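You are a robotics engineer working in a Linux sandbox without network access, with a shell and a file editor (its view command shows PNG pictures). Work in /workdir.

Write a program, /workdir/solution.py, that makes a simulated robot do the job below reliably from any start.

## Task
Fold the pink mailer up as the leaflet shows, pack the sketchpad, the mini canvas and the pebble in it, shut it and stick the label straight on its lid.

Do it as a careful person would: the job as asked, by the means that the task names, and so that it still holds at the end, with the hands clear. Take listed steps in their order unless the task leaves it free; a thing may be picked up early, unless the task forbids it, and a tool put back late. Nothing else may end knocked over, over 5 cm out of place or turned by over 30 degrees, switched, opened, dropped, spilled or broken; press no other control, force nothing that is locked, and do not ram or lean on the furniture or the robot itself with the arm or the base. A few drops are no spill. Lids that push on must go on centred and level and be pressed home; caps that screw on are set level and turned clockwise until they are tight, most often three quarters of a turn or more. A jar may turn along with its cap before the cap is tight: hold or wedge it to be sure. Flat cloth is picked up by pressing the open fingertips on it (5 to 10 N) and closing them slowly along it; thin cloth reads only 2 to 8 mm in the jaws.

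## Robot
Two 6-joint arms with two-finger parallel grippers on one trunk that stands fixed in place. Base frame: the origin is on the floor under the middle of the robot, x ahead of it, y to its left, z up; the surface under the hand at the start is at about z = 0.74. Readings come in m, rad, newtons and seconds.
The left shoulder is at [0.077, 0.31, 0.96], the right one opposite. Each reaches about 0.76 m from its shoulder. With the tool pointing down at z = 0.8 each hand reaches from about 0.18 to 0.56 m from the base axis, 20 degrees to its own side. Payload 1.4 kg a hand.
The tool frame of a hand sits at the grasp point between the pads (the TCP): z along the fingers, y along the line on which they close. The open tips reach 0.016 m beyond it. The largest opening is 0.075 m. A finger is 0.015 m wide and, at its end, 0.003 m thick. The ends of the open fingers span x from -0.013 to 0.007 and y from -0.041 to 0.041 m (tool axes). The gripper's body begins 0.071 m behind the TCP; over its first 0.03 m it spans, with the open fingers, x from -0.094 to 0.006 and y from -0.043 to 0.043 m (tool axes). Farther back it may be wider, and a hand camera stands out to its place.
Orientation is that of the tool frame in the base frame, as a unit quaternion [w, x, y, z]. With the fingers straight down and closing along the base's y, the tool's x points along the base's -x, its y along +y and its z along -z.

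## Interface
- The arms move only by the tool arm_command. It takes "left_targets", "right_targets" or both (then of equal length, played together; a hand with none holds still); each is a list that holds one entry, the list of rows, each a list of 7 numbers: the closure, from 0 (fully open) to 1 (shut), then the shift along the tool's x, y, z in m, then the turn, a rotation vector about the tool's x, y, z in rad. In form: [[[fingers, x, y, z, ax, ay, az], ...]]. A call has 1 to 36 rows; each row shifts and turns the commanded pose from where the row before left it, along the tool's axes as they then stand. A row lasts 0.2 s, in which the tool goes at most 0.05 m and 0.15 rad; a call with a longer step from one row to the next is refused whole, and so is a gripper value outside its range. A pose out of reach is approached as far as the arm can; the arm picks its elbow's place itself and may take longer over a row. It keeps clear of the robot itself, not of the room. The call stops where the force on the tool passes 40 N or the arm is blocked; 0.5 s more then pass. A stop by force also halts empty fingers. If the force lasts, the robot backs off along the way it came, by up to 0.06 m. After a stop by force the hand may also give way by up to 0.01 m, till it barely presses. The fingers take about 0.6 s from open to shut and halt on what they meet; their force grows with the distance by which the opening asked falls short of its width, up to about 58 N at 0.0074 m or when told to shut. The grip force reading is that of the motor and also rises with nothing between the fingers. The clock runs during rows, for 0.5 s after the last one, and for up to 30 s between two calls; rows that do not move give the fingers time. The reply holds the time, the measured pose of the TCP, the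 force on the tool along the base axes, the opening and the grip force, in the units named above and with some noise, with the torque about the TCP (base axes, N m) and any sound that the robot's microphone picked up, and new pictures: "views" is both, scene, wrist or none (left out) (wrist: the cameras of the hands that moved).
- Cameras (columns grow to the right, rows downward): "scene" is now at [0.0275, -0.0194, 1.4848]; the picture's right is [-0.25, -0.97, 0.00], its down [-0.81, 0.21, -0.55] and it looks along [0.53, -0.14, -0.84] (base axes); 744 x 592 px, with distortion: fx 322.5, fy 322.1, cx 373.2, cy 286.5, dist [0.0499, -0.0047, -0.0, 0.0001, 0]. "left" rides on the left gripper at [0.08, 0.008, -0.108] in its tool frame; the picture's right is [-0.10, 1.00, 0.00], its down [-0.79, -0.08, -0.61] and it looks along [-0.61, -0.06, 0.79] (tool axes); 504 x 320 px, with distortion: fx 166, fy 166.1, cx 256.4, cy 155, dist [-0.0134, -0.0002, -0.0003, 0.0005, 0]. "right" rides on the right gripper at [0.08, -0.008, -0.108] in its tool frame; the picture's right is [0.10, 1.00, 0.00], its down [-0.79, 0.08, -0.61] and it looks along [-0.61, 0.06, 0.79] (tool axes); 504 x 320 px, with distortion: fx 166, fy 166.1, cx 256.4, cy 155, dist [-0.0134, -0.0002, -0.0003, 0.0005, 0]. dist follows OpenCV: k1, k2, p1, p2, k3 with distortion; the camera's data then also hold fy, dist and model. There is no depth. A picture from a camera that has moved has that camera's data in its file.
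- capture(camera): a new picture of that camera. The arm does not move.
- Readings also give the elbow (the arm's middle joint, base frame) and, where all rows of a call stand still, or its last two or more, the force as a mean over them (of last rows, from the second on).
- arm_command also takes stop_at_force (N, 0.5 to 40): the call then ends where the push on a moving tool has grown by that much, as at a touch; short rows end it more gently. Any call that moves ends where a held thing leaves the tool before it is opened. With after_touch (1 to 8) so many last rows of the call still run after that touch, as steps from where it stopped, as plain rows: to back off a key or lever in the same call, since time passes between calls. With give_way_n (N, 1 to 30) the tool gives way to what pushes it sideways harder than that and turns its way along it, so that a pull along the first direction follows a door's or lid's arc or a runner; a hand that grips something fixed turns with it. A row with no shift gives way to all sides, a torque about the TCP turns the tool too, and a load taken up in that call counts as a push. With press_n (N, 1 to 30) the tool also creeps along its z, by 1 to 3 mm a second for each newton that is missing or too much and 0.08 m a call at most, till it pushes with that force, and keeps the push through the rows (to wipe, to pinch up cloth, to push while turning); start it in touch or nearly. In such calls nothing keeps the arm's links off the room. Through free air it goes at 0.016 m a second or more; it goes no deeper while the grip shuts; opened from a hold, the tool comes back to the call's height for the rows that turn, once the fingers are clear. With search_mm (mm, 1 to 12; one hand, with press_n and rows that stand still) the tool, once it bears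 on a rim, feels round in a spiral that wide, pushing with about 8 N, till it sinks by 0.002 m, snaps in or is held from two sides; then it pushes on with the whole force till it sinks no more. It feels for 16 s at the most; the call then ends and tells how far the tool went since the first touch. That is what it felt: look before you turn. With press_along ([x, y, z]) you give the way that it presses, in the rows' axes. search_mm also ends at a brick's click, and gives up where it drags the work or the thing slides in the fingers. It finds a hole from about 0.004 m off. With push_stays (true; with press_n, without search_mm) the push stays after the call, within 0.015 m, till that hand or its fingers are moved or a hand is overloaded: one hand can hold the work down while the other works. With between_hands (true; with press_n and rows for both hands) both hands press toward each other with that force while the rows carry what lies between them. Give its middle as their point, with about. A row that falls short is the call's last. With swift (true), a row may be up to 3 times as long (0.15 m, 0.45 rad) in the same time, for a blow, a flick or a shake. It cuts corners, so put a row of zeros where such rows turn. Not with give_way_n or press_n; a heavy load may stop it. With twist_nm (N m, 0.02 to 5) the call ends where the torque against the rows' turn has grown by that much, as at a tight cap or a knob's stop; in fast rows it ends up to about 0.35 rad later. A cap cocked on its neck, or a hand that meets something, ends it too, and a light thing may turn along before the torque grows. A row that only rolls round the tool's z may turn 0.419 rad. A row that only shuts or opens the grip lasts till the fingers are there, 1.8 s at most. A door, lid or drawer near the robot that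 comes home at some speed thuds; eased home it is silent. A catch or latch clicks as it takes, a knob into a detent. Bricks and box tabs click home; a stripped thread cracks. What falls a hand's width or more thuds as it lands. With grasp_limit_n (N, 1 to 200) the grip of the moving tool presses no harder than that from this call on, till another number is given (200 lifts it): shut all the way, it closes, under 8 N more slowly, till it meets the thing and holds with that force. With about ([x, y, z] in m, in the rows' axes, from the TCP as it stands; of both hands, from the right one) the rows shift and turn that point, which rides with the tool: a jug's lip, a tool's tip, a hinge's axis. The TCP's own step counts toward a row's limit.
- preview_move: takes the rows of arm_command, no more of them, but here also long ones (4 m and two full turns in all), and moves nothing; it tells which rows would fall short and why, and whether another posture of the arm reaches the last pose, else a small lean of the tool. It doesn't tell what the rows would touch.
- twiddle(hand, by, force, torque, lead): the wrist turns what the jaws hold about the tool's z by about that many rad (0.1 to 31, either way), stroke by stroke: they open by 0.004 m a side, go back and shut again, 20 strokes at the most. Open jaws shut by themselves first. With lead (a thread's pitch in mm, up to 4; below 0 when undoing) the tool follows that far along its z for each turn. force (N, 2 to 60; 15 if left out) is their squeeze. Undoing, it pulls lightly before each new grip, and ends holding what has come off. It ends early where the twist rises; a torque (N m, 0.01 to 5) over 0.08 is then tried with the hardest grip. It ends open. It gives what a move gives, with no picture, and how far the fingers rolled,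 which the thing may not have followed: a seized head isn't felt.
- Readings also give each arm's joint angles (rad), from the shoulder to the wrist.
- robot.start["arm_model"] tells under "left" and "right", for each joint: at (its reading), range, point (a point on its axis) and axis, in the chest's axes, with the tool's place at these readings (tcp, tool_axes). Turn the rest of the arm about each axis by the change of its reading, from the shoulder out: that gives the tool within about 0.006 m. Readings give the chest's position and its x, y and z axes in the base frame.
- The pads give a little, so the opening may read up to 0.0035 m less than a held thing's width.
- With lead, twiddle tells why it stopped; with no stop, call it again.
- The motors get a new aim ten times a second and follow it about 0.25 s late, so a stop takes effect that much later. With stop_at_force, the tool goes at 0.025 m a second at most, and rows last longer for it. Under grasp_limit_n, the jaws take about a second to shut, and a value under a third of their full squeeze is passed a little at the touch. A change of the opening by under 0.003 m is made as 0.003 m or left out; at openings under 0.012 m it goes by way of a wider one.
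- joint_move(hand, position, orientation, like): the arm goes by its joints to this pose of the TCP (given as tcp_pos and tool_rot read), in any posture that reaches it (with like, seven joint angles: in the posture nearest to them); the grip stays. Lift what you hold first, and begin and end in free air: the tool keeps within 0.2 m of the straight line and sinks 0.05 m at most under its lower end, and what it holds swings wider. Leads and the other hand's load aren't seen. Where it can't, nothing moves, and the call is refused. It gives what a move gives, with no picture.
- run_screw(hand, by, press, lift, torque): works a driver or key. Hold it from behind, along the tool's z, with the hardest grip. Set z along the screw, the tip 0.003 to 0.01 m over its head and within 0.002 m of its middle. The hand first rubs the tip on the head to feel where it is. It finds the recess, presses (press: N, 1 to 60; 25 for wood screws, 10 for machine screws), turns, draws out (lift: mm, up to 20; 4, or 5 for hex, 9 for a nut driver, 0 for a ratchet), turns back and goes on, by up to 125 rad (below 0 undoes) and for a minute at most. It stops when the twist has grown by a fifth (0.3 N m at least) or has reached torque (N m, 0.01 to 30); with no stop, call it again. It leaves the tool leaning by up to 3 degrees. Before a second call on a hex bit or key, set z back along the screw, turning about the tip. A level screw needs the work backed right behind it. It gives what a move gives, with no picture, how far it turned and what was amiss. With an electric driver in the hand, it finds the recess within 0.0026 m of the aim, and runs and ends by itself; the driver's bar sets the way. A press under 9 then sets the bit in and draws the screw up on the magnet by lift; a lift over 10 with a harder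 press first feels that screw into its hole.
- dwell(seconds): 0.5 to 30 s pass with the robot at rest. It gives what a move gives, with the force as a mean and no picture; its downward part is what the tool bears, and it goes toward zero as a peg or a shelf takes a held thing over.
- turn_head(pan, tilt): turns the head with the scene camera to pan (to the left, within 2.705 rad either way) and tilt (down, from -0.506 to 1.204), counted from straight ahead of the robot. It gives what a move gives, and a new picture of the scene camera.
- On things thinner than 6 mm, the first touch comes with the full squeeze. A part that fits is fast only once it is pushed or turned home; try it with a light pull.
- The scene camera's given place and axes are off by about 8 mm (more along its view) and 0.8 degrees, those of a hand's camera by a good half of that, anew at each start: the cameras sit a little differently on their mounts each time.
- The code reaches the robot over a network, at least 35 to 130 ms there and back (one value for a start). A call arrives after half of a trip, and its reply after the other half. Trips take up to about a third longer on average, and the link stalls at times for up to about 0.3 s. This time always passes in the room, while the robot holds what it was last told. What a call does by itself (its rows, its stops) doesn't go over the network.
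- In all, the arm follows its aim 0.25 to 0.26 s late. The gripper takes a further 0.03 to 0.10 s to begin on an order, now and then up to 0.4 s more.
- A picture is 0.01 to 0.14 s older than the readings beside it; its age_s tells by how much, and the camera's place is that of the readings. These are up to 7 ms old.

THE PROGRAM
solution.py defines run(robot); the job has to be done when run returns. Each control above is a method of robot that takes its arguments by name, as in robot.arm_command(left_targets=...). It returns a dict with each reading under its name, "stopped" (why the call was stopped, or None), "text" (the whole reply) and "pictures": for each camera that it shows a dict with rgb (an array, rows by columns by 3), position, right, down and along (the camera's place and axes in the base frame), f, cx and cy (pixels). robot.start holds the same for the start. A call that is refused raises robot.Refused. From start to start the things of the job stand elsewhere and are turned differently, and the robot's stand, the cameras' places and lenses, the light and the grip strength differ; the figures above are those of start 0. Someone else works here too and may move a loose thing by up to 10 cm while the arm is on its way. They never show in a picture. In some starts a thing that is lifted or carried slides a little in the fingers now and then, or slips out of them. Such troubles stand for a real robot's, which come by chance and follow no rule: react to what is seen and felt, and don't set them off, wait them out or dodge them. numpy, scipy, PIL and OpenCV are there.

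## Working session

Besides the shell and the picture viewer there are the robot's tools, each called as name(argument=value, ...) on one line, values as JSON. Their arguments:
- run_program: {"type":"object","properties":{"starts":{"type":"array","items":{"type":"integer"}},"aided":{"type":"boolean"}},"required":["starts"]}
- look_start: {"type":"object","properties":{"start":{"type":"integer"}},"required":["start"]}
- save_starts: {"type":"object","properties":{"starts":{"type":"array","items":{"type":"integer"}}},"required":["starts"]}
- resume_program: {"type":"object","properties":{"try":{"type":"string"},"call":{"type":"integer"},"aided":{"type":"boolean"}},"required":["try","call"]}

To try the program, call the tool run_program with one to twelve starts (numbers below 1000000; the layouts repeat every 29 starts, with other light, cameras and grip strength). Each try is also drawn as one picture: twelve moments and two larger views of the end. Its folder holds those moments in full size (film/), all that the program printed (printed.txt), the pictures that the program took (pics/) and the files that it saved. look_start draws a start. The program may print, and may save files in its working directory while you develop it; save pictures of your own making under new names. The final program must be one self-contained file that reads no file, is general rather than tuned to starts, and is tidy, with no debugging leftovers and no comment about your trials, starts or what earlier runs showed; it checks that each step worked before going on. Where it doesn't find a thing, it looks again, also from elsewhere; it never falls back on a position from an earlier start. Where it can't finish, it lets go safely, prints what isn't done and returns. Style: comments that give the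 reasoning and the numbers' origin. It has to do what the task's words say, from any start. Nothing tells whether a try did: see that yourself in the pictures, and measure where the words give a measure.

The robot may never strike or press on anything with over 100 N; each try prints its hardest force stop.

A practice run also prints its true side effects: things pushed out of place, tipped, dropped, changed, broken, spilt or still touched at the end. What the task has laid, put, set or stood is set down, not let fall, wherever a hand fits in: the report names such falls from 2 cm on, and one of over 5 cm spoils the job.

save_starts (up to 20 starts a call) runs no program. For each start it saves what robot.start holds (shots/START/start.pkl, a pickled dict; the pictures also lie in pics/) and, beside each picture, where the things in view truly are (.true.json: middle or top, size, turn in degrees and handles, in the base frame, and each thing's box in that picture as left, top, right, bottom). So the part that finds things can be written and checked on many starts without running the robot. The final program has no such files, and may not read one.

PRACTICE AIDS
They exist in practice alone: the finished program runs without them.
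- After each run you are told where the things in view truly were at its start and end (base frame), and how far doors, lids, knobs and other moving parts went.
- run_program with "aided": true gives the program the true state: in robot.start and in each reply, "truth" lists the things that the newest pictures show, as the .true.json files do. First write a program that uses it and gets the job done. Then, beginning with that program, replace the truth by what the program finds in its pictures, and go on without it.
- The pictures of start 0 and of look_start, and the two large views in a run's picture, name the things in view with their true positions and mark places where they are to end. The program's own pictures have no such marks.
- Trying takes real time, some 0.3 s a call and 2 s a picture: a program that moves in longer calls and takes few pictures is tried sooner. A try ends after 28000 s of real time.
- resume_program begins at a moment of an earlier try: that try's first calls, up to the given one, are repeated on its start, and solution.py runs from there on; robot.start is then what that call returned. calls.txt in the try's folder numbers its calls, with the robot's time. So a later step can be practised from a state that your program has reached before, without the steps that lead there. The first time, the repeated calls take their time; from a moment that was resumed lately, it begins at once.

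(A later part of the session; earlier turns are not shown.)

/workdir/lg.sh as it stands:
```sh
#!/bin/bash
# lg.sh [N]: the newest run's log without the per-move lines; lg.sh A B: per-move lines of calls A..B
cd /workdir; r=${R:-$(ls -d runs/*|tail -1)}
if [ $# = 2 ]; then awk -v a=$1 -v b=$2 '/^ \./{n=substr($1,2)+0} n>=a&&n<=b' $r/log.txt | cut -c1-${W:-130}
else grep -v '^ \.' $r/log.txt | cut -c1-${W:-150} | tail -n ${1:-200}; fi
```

```bash
cd /workdir; cat exp_030.py | head -60; R=runs/030_start7 ./lg.sh | head -50; sed -n '/^@guarded/,$p' runs/033_start7/solution.py | head -30;  sed -n '/^@guarded/,$p' runs/034_start7/solution.py | head -20; sed -n '/^@guarded/,$p' runs/037_start7/solution.py | head -14; sed -n '/^@guarded/,$p' runs/049_start7/solution.py | head -16 | cut -c1-200
```

```text
def run(robot):
    robot=Rec(robot); G=Rig(robot); L,R=G.arms
    lift_off(G,L); park(G,L); park(G,R); print(robot.angles('scene')); M=robot.mailer()
    to=pose(rot([0,0,math.radians(-80)]),[.415,-.135,.74]); now=lambda: to if robot.fake else robot.mailer()
    G.first(drag,[(R,M,1,1,p,to) for p in PITCHES]); G.say('dragged','right'); M=now(); park(G,R)
    let=G.first(hold_base,[(L,M,.015,(-35,p)) for p in PITCHES])
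    G.first(pull_wall,[(R,M,1,1,p) for p in (0,-6,-12)]); G.say('rest','right'); M=now()
    G.first(pull_wall,[(R,M,1,-1,p) for p in (-12,-6)]); G.say('rest','right'); M=now()
    let(); park(G,L); G.say('free','right'); M=now()
    let=G.first(capture,[(R,M,1,44,p) for p in (0,10,-10,20)]); G.say('','scene'); M=now()
    let2=G.first(roll_side,[(L,M,-1,-.012,p) for p in (-18,-25,-32)]); G.say('','scene')
    let2(); G.say('off','left'); 
    print('real',time.time()-_T0, G.reply['t'])
LFE=77 RBE=78 RFE=78 RIW=19 ROW=44 RWT=1 m=[418 -126 742]/-71.0/0
drag ['right', 1, 1, -8]
dragged LBE=79 RBE=80 RFE=78 RIW=19 ROW=43 RWT=1 m=[412 -141 741]/-77.0/0
hold_base ['left', 0.015, (-35, 0)]
pull_wall ['right', 1, 1, 0]
pulled LBE=79 LFE=77 LOW=41 RBE=64 RFE=74 RIW=19 ROW=43 RWT=1 m=[413 -142 741]/-77.0/0
rest LBE=79 LFE=77 LOW=41 RBE=64 RFE=74 RIW=19 ROW=43 RWT=1 m=[413 -142 741]/-77.0/0
pull_wall ['right', 1, -1, -12]
pulled FW=6 LBE=79 LFE=77 LOW=41 RBE=64 RFE=66 RIW=19 ROW=43 RWT=1 m=[414 -141 741]/-77.0/0
rest FW=6 LBE=79 LFE=77 LOW=41 RBE=64 RFE=66 RIW=19 ROW=43 RWT=1 m=[414 -141 741]/-77.0/0
free FW=6 LFE=77 LOW=41 LWT=1 RBE=64 RFE=66 RIW=19 ROW=43 RWT=1 m=[414 -141 742]/-77.0/0
capture ['right', 1, 44, 0]
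front FW=6 LFE=77 LOW=41 RBE=64 RFE=66 RIW=19 ROW=43 RWT=1 m=[414 -141 742]/-77.0/0
both FW=5 LFE=77 LOW=41 RBE=64 RFE=65 RIW=19 ROW=43 RWT=1 m=[413 -142 742]/-77.0/0
 FW=5 LFE=77 LOW=41 RBE=64 RFE=65 RIW=19 ROW=43 RWT=1 m=[413 -142 742]/-77.0/0
roll_side ['left', -1, -0.012, -18]
level FW=5 LBE=79 LFE=77 LIW=24 LOW=60 LWT=2 RFE=65 ROW=41 RWT=1 m=[442 -212 742]/-67.0/0
down FW=5 LBE=79 LFE=77 LIW=39 LOW=43 LWT=8 RBE=65 RFE=65 ROW=41 m=[446 -228 741]/-66.0/0
shut FW=5 LBE=79 LFE=77 LIW=26 LOW=44 LWT=3 RBE=65 RFE=65 ROW=41 m=[451 -239 741]/-65.0/0
pushed FW=5 LBE=79 LFE=77 LIW=24 LOW=41 LWT=2 RBE=65 RFE=65 ROW=41 m=[452 -242 741]/-65.0/0
eased FW=5 LBE=79 LFE=77 LIW=21 LOW=44 LWT=1 RBE=65 RFE=65 ROW=41 m=[453 -242 741]/-65.0/0
 FW=5 LBE=79 LFE=77 LIW=21 LOW=44 LWT=1 RBE=65 RFE=65 ROW=41 m=[453 -242 741]/-65.0/0
off FW=5 LBE=79 LFE=77 LIW=21 LOW=44 LWT=1 RBE=65 RFE=65 ROW=41 m=[453 -243 741]/-65.0/0
real 118.97706842422485 328.0
@guarded
def run(robot):
    robot=Rec(robot); G=Rig(robot); L,R=G.arms
    if robot.fake: park(G,L)
    from_truth(G,fe=78,be=78,o=42,i=20,t=1,front=35,back=38)
    letR=G.first(raise_wall,[(R,1,1,p,-42,98,True) for p in (25,20,15)])
    letL=G.first(hold_ear,[(L,-1,p) for p in (-33,-38,-43)]); letR(); G.say('handed','left')
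    let=G.first(capture,[(R,1,p) for p in (0,6,12)])
    letL(); G.say('alone','left','right')
    if not robot.fake and min(true_angles(G)['front'],true_angles(G)['back'])<80: return
    let2=G.first(roll_side,[(L,-1,-.012,p) for p in (-18,-25,-32)]); G.say('','scene')
    let2(); G.say('off','left'); 
@guarded
def run(robot):
    G=begin(robot); L,R=G.arms
    G.first(crease_top,[(L,-1,-.03,p,a) for a in (34,28) for p in (-8,-15,-22,-30)]); G.mark('creased')
    G.first(roll_side,[(L,-1,-.015,p) for p in (-18,-25,-32)]); G.mark('rolled')
    if not G.robot.fake and true_angles(G)['top',-1]<85: return
    withdraw(G,R,.06,.1); park(G,R); G.say('left done','left'); G.mark('left')
    let=G.first(hold_side,[(L,-1,-.012,p,(.42,-.15,-90)) for p in (-25,-32)])
    G.box.angle.update({ear(-1,1):80,ear(1,1):80})
    G.first(crease_top,[(R,1,-.03,p,a) for a in (34,28) for p in (-8,-15,-22)]); G.mark('creased2')
    G.first(roll_side,[(R,1,-.015,p) for p in (-22,-30,-15)])
    let(); withdraw(G,R,.03,.08); park(G,L); park(G,R); G.say('box','scene'); G.mark('box')

import base64
STATE=pickle.loads(base64.b64decode('gASVyiMAAAAAAAB9lCiMBG5hbWWUjAVhbG9uZZSMAW6US7yMBGFybXOUXZQofZQojARzaWRllIwEbGVmdJSMBWVycm9ylIwWbnVtcHkuX2NvcmUubXVsdGlhcnJheZSMDF9yZWNvbnN0cnVjdJSTlIwFbnVtcHmUjAd
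```

```bash
cd /workdir; ls; wc -l src/*.py; cat mk.sh d.sh lg.sh
```

```text
__pycache__
an1.py
an2.py
an3.py
an4.py
avg.npy
cams.pkl
coll.pkl
d.sh
dry.py
exp.py
exp_030.py
exp_051.py
f10.py
f11.py
f2.py
f3.py
f4.py
f5.py
f6.py
f7.py
f8.py
f9.py
feas.py
fits.pkl
gen_prev.py
lab.py
last.py
lg.sh
log.txt
m1.png
m2.png
marks.pkl
mk.sh
montage.py
pics
prev.pkl
prev_data.py
rec.pkl
runs
shots
solution.py
src
src_050
start0
t1.py
t2.py
t3.py
t4.py
t5.py
t6.py
t7.py
topview.py
trace.pkl
vis.py
  108 src/dev.py
   37 src/exp_fold.py
  274 src/fold.py
  229 src/fold_047.py
  263 src/fold_049.py
   78 src/kin.py
   22 src/label.py
   66 src/model.py
  260 src/motion.py
  157 src/shut.py
  240 src/sight.py
 1734 total
#!/bin/bash
# development build; optional argument RUN:mark embeds that checkpoint
cd /workdir
cat src/kin.py src/motion.py src/model.py src/sight.py src/dev.py src/fold.py src/shut.py src/label.py exp.py > solution.py
[ $# = 1 ] && python3 - "$1" <<'P'
import sys,glob,pickle,base64
r,name=sys.argv[1].split(':'); run=glob.glob('runs/%s_*'%r)[0]; f=open(run+'/marks.pkl','rb'); got=None
while True:
    try: m=pickle.load(f)
    except EOFError: break
    if m['name']==name: got=m
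open('solution.py','a').write('\nimport base64\nSTATE=pickle.loads(base64.b64decode(%r))\n'%base64.b64encode(pickle.dumps(got)).decode())
print('resume',run[5:],'call',got['n'])
P
python3 -m py_compile solution.py && echo built
#!/bin/bash
cd /workdir; for s in "$@"; do echo "dry $s"; python3 dry.py $s 2>&1 | grep -E "FAIL|tight|BODY|ARMS|Error|Unreach|line" | cut -c1-150| head -${N:-6}; grep LOW log.txt | cut -c1-120 | head -3; done
#!/bin/bash
# lg.sh [N]: the newest run's log without the per-move lines; lg.sh A B: per-move lines of calls A..B
cd /workdir; r=${R:-$(ls -d runs/*|tail -1)}
if [ $# = 2 ]; then awk -v a=$1 -v b=$2 '/^ \./{n=substr($1,2)+0} n>=a&&n<=b' $r/log.txt | cut -c1-${W:-130}
else grep -v '^ \.' $r/log.txt | cut -c1-${W:-150} | tail -n ${1:-200}; fi
```

```bash
cd /workdir; cat src/kin.py src/motion.py
```

```text
import collections
import math
import re
import numpy as np
import cv2
from scipy.spatial.transform import Rotation as Rot

def unit(v):
    v = np.asarray(v, float)
    return v / np.linalg.norm(v)

def rot(v):
    return cv2.Rodrigues(np.asarray(v, float))[0]

def rotvec(R):
    return Rot.from_matrix(R).as_rotvec()

def pose(R=None, p=(0, 0, 0)):
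    T = np.eye(4)
    if R is not None:
        T[:3, :3] = R
    T[:3, 3] = p
    return T

def inv(T):
    return pose(T[:3, :3].T, -T[:3, :3].T @ T[:3, 3])

def shift(x):
    return pose(rot(x[3:6]), x[:3])

def apply(T, P):
    return np.asarray(P, float) @ T[:3, :3].T + T[:3, 3]

def axes(z, x=None, y=None):
    z = unit(z)
    if x is not None:
        x = unit(np.asarray(x, float) - z * np.dot(x, z)); y = np.cross(z, x)
    else:
        y = unit(np.asarray(y, float) - z * np.dot(y, z)); x = np.cross(y, z)
    return np.column_stack([x, y, z])

class Chain:
    USED = [0, 1, 3, 4, 5, 6]
    def __init__(self, m, chest):
        self.at = np.array(m['at'])[self.USED]
        self.lim = np.array(m['range'])[self.USED]
        self.pt = apply(chest, np.array(m['point'])[self.USED])
        self.ax = np.array(m['axis'])[self.USED] @ chest[:3, :3].T
        self.ax /= np.linalg.norm(self.ax, axis=1)[:, None]
        A = np.array(m['tool_axes']).T
        self.T0 = chest @ pose(axes(A[:, 2], x=A[:, 0]), m['tcp'])
    def fk(self, q, full=False):
        T = np.eye(4); pts = []; axs = []
        for a, p, d in zip(self.ax, self.pt, q - self.at):
            pts.append(T[:3, :3] @ p + T[:3, 3]); axs.append(T[:3, :3] @ a)
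            R = rot(a * d)
            T = T @ pose(R, p - R @ p)
        T = T @ self.T0
        return (T, np.array(pts), np.array(axs)) if full else T
    def jac(self, q):
        T, pts, axs = self.fk(q, True)
        return T, np.vstack([np.cross(axs, T[:3, 3] - pts).T, axs.T])
    def ik(self, G, q, n=40):
        q = np.array(q, float)
        W = np.array([1, 1, 1, .2, .2, .2])
        for _ in range(n):
            T, J = self.jac(q)
            e = np.r_[G[:3, 3] - T[:3, 3], cv2.Rodrigues(G[:3, :3] @ T[:3, :3].T)[0].ravel()] * W
            if np.linalg.norm(e) < 2e-5: break
            J = J * W[:, None]
            d = J.T @ np.linalg.solve(J @ J.T + (1e-5 + .05 * e @ e) * np.eye(6), e)
            q = np.clip(q + d * min(1, .5 / np.abs(d).max()), self.lim[:, 0], self.lim[:, 1])
        return q, np.linalg.norm(e)

def sin(a): return math.sin(math.radians(a))
def cos(a): return math.cos(math.radians(a))
def polar(r, a):
    return np.array([r * cos(a), r * sin(a)])

class Unreachable(Exception):
    pass

STIFF = np.array([80., 80., 80., 10., 10., 10.])
DEAD = np.array([.004, .011, .009, .005, .007, .006])
OPEN = 0.075
TIP = np.array([.001, 0, .016])
HAND = np.array([[-.044, 0, -.166], [-.044, 0, -.125], [-.044, 0, -.085], [.08, 0, -.108], [-.022, 0, -.04], [-.003, 0, 0]])
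BALLS = np.array([.06, .05, .04, .063, .047, .044, .047, .05, .022, .03, .006])

def read_pose(r, side):
    w, x, y, z = r[side + '_tool_rot']
    return pose(Rot.from_quat([x, y, z, w]).as_matrix(), r[side + '_tcp_pos'])

def between(A, B, u):
    return pose(A[:3, :3] @ rot(u * rotvec(A[:3, :3].T @ B[:3, :3])), A[:3, 3] + u * (B[:3, 3] - A[:3, 3]))

def steps(A, B, shift, turn):
    return max(1, math.ceil(np.linalg.norm(B[:3, 3] - A[:3, 3]) / shift - 1e-6),
               math.ceil(np.linalg.norm(rotvec(A[:3, :3].T @ B[:3, :3])) / turn - 1e-6))

class Way:
    """A waypoint: the pose of one point of the hand, the jaws' opening and the force wanted there."""
    def __init__(self, tip, at, grip, push=(0, 0, 0), speed=0.2, turn=0.65, wait=0):
        self.tip, self.at, self.grip = tip, np.asarray(at, float), grip
        self.push, self.speed, self.turn, self.wait, self.rows = np.asarray(push, float), speed, turn, wait, None

    @property
    def tcp(self):
        return self.tip @ pose(p=-self.at)

def way(F, tip, cam, lean=(0, 0), finger=None, gap=OPEN, grip=None, push=(0, 0, 0), back=0, **pace):
    lx, ly = np.radians(lean)
    R = rot([0, lx, 0]) @ rot([-ly, 0, 0]) @ axes([0, 0, -1], x=cam)
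    side = 0 if finger is None else np.sign(R[:, 1] @ finger)
    return Way(F @ pose(R, tip), TIP + [0, side * gap / 2, -back], gap if grip is None else grip,
               F[:3, :3] @ np.asarray(push, float), **pace)

def pair(F, a, b, cam, lean, share=0, grip=None, push=(0, 0, 0), **pace):
    """The waypoint with one fingertip at a and the other at b; the push acts at that share of the way from a to b."""
    a, b = np.asarray(a, float), np.asarray(b, float)
    gap, line = np.linalg.norm(b - a), unit(b - a)
    R = axes(np.cross(line, cam) * -np.sign(np.cross(line, cam)[2]), x=np.cross(np.cross(line, cam), line))
    R = R @ rot([0, -np.radians(np.dot(lean, unit(np.r_[R[:2, 0], 0]))), 0])
    return Way(F @ pose(R, a + share * (b - a)), TIP + [0, (share - .5) * gap * np.sign(R[:, 1] @ line), 0],
               gap if grip is None else grip, F[:3, :3] @ np.asarray(push, float), **pace)

class Arm:
    """One arm. Poses are where the hand really is, as far as that is known; only cmd is in the motors' own terms."""
    def __init__(self, side, start):
        self.side = side
        chest = pose(np.array(start['chest axes']).T, start['chest position'])
        self.motors, self.chain = (Chain(start['arm_model'][side], chest) for _ in range(2))
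        self.mount, self.offsets = mount_of(start, side), []
        self.read(start)
        self.rebase(self.T, self.q, self.opening)

    def error(self, q):
        return inv(self.motors.fk(q)) @ self.chain.fk(q)

    def read(self, r):
        self.q = np.array(r[self.side + '_joint angles'])[Chain.USED]
        self.T = read_pose(r, self.side) @ self.error(self.q)
        self.force = np.array(r[self.side + '_force'])
        self.opening = r[self.side + '_opening']
        self.squeeze = r[self.side + '_finger_force']

    def rebase(self, T, q, grip):
        self.cmd, self.grip, self.q_aim, self.lead = T @ inv(self.error(q)), grip, q.copy(), np.zeros(6)
        self.aim = Way(T @ pose(p=TIP), TIP, grip)

    def row(self, grip, goal):
        step = inv(self.cmd) @ goal
        self.grip, self.cmd = grip, goal
        return [float(np.clip(1 - grip / OPEN, 0, 1))] + step[:3, 3].tolist() + rotvec(step[:3, :3]).tolist()

    def resume(self, queue):
        """The rest of a move that was stopped, led in from where the hand has been left."""
        (grip, goal), self.cmd = queue[0], self.T @ inv(self.error(self.q))
        count = steps(self.cmd, goal, .03, .12)
        return [(grip, between(self.cmd, goal, (k + 1) / count)) for k in range(count)] + queue[1:]

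    def correct(self, change):
        """Takes in what a picture has told: six offsets of the joints, then a shift and a turn of the hand (tool axes)."""
        now, aim = (inv(self.chain.fk(q)) for q in (self.q, self.q_aim))
        self.chain.at, self.chain.T0 = self.chain.at - change[:6], self.chain.T0 @ shift(change[6:])
        self.T = self.T @ now @ self.chain.fk(self.q)
        self.aim.tip = self.aim.tcp @ aim @ self.chain.fk(self.q_aim) @ pose(p=self.aim.at)

    def solve(self, T, q):
        q, miss = self.chain.ik(T, q)
        if miss > 5e-4:
            raise Unreachable('%s hand: %s' % (self.side, np.round(T[:3, 3], 3)))
        return q

    def posture(self, T):
        """Joint angles for T with the elbow up and the wrist unflipped."""
        q = self.chain.at
        for u in (.33, .67):
            q, _ = self.chain.ik(between(self.chain.T0, T, u), q, 6)
        return self.solve(T, q)

    def balls(self, q):
        """Centres of the balls (radii BALLS) that stand for forearm, wrist, gripper and camera."""
        T, p, _ = self.chain.fk(q, True)
        return np.vstack([p[2], (2 * p[2] + p[3]) / 3, (p[2] + 2 * p[3]) / 3, p[3], p[4], apply(T, HAND)])

    def body_gap(self, q):
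        P = self.balls(q)[3:]
        P[:, 1] = -abs(P[:, 1])
        shelf = np.linalg.norm(np.maximum(0, np.maximum([-1, -.461, .847] - P, P - [.201, .461, .86])), axis=1)
        return (shelf - [.063, .047, .044, .047, .009, -.002, .018, -.01]).min()

    def give(self, q, at, push):
        """How far the joints yield (rad) when the tool point at pushes with push."""
        T, J = self.chain.jac(q)
        return (np.cross(J[3:].T, T[:3, :3] @ at) + J[:3].T) @ push / STIFF

    def check(self, w, q, other):
        q = self.solve(w.tcp, q)
        qc = q + self.give(q, w.at, w.push)
        if min((qc - self.chain.lim[:, 0]).min(), (self.chain.lim[:, 1] - qc).min()) < .04:
            raise Unreachable('joint limit')
        if self.body_gap(qc) < .008:
            raise Unreachable('trunk')
        for joints in (q, qc):
            apart = np.linalg.norm(self.balls(joints)[:, None] - other.balls(other.q_aim)[None], axis=2)
            if (apart - BALLS[:, None] - BALLS).min() < .005:
                raise Unreachable('other arm')
        return q

    def plan(self, ways):
        """-> list of (opening, commanded pose), and the state at the end."""
        out, q, last, A, grip = [], self.q_aim, self.cmd, self.aim, self.aim.grip
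        lead = np.clip(self.lead + 2 * (q - self.q), -DEAD, DEAD)
        for B in ways:
            n = B.rows or max(min(steps(T, B.tip, B.speed * .2, B.turn * .2) for T in (A.tip, A.tcp @ pose(p=B.at))),
                    math.ceil(abs(B.grip - A.grip) / .03), math.ceil(np.linalg.norm(B.push - A.push) / 8))
            for u in np.arange(1, n + 1) / n:
                T = between(A.tip, B.tip, u) @ pose(p=-(A.at + u * (B.at - A.at)))
                q1 = self.solve(T, q)
                lead = np.clip(lead + 3 * (q1 - q), -DEAD, DEAD)
                q = q1
                give = self.give(q, A.at + u * (B.at - A.at), A.push + u * (B.push - A.push))
                qc = np.clip(q + lead + give, self.chain.lim[:, 0] + .01, self.chain.lim[:, 1] - .01)
                C = self.motors.fk(qc)
                g = A.grip + u * (B.grip - A.grip)
                if u == 1 or min(abs(g - grip), abs(g - B.grip)) >= .004:
                    grip = g
                m = steps(last, C, .048, .145)
                out += [(grip, between(last, C, (k + 1) / m)) for k in range(m)]
                last = C
            out += [out[-1]] * B.wait
            A = B
        return out, (A, q, lead)

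class Rig:
    def __init__(self, robot):
        self.robot = robot
        self.reply = robot.start
        self.rehearsing = False
        self.left, self.right = Arm('left', robot.start), Arm('right', robot.start)
        self.arms = (self.left, self.right)
        self.doubt, self.scene_error = np.diag(DOUBT ** 2), np.eye(4)

    def note(self, r):
        self.reply = r
        for a in self.arms:
            a.read(r)
        return r

    def play(self, moves, squeeze=None):
        plans = {arm: arm.plan(ways) for arm, ways in moves.items()}
        queues = {arm: rows for arm, (rows, _) in plans.items()}
        while queues:
            count = min(36, max(map(len, queues.values())))
            kw = {'grasp_limit_n': squeeze} if squeeze and len(queues) == 1 else {}
            for a, queue in queues.items():
                kw[a.side + '_targets'] = [[a.row(*step) for step in (queue + queue[-1:] * count)[:count]]]
            r = self.note(self.robot.arm_command(**kw))
            # Card that slides out from between the pads ends a call as a lost grip does, and both hands stop pushing.
            slipped = re.search(r'row (\d+).*left the tool', r['stopped'] or '')
            if slipped:
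                print('SLIP')
                queues = {a: a.resume(queues.get(a, [])[int(slipped[1]):] or [(a.grip, a.cmd)]) for a in self.arms}
            elif r['stopped'] or 'out of reach' in r['text']:
                for a in self.arms if r['stopped'] else queues:
                    a.rebase(a.T, a.q, a.grip)
                for arm in moves: trace(self, arm)
                raise Unreachable(r['stopped'] or r['text'][r['text'].index('out of reach'):][:160])
            else:
                queues = {a: queue[count:] for a, queue in queues.items() if queue[count:]}
        for arm, (_, state) in plans.items():
            arm.aim, arm.q_aim, arm.lead = state
            trace(self, arm)

    def other(self, arm):
        return self.left if arm is self.right else self.right

    def feasible(self, step, *args):
        """Goes through a step without moving, and tells whether all its waypoints are within reach."""
        saved = [(a.q_aim, a.opening, a.aim) for a in self.arms], self.rehearsing, self.box.place.copy(), dict(self.box.angle)
        self.rehearsing = True
        try:
            step(self, *args)
            return True
        except Unreachable as e:
            self.why = str(e)
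            return False
        finally:
            for a, state in zip(self.arms, saved[0]):
                a.q_aim, a.opening, a.aim = state
            self.rehearsing, self.box.place, self.box.angle = saved[1:]

    def first(self, step, options):
        """Carries a step out with the first of the argument lists that is within reach."""
        for args in options:
            if self.feasible(step, *args):
                if not self.rehearsing: print(step.__name__, [a.side if isinstance(a, Arm) else a for a in args])
                return step(self, *args)
            if self.robot.fake and not self.rehearsing: print('  no', [a for a in args if not isinstance(a, Arm)], self.why)
        raise Unreachable(step.__name__ + ': ' + self.why)

    def move(self, arm, *ways, squeeze=None):
        if self.rehearsing:
            for w in ways:
                arm.q_aim, arm.opening, arm.aim = arm.check(w, arm.q_aim, self.other(arm)), 2 * abs(w.at[1]), w
            return
        self.play({arm: ways}, squeeze)

    def together(self, *pairs, rows=3):
        """Both hands go through their waypoints, given as (left, right), in step."""
        for both in pairs:
            for arm, w in zip(self.arms, both):
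                w.rows = rows
                if self.rehearsing:
                    self.move(arm, w)
        if not self.rehearsing:
            self.play(dict(zip(self.arms, zip(*pairs))))

    def clasp(self, arm, opening, squeeze=200):
        """Moves the jaws alone; such a row lasts till they are there."""
        if not self.rehearsing:
            self.note(self.robot.arm_command(grasp_limit_n=squeeze, **{arm.side + '_targets': [[arm.row(opening, arm.cmd)]]}))
            arm.aim.grip = opening
            trace(self, arm)

    def jump(self, arm, W):
        T = W.tcp
        if self.rehearsing:
            arm.q_aim, arm.aim = arm.check(W, arm.posture(T), self.other(arm)), W
            return
        q = arm.posture(T)
        told = arm.motors.fk(q)
        x, y, z, w = Rot.from_matrix(told[:3, :3]).as_quat()
        self.note(self.robot.joint_move(hand=arm.side, position=told[:3, 3].tolist(), orientation=[w, x, y, z],
                                        like=np.insert(q, 2, 0).tolist()))
        arm.rebase(T, q, arm.aim.grip)
        trace(self, arm)
```

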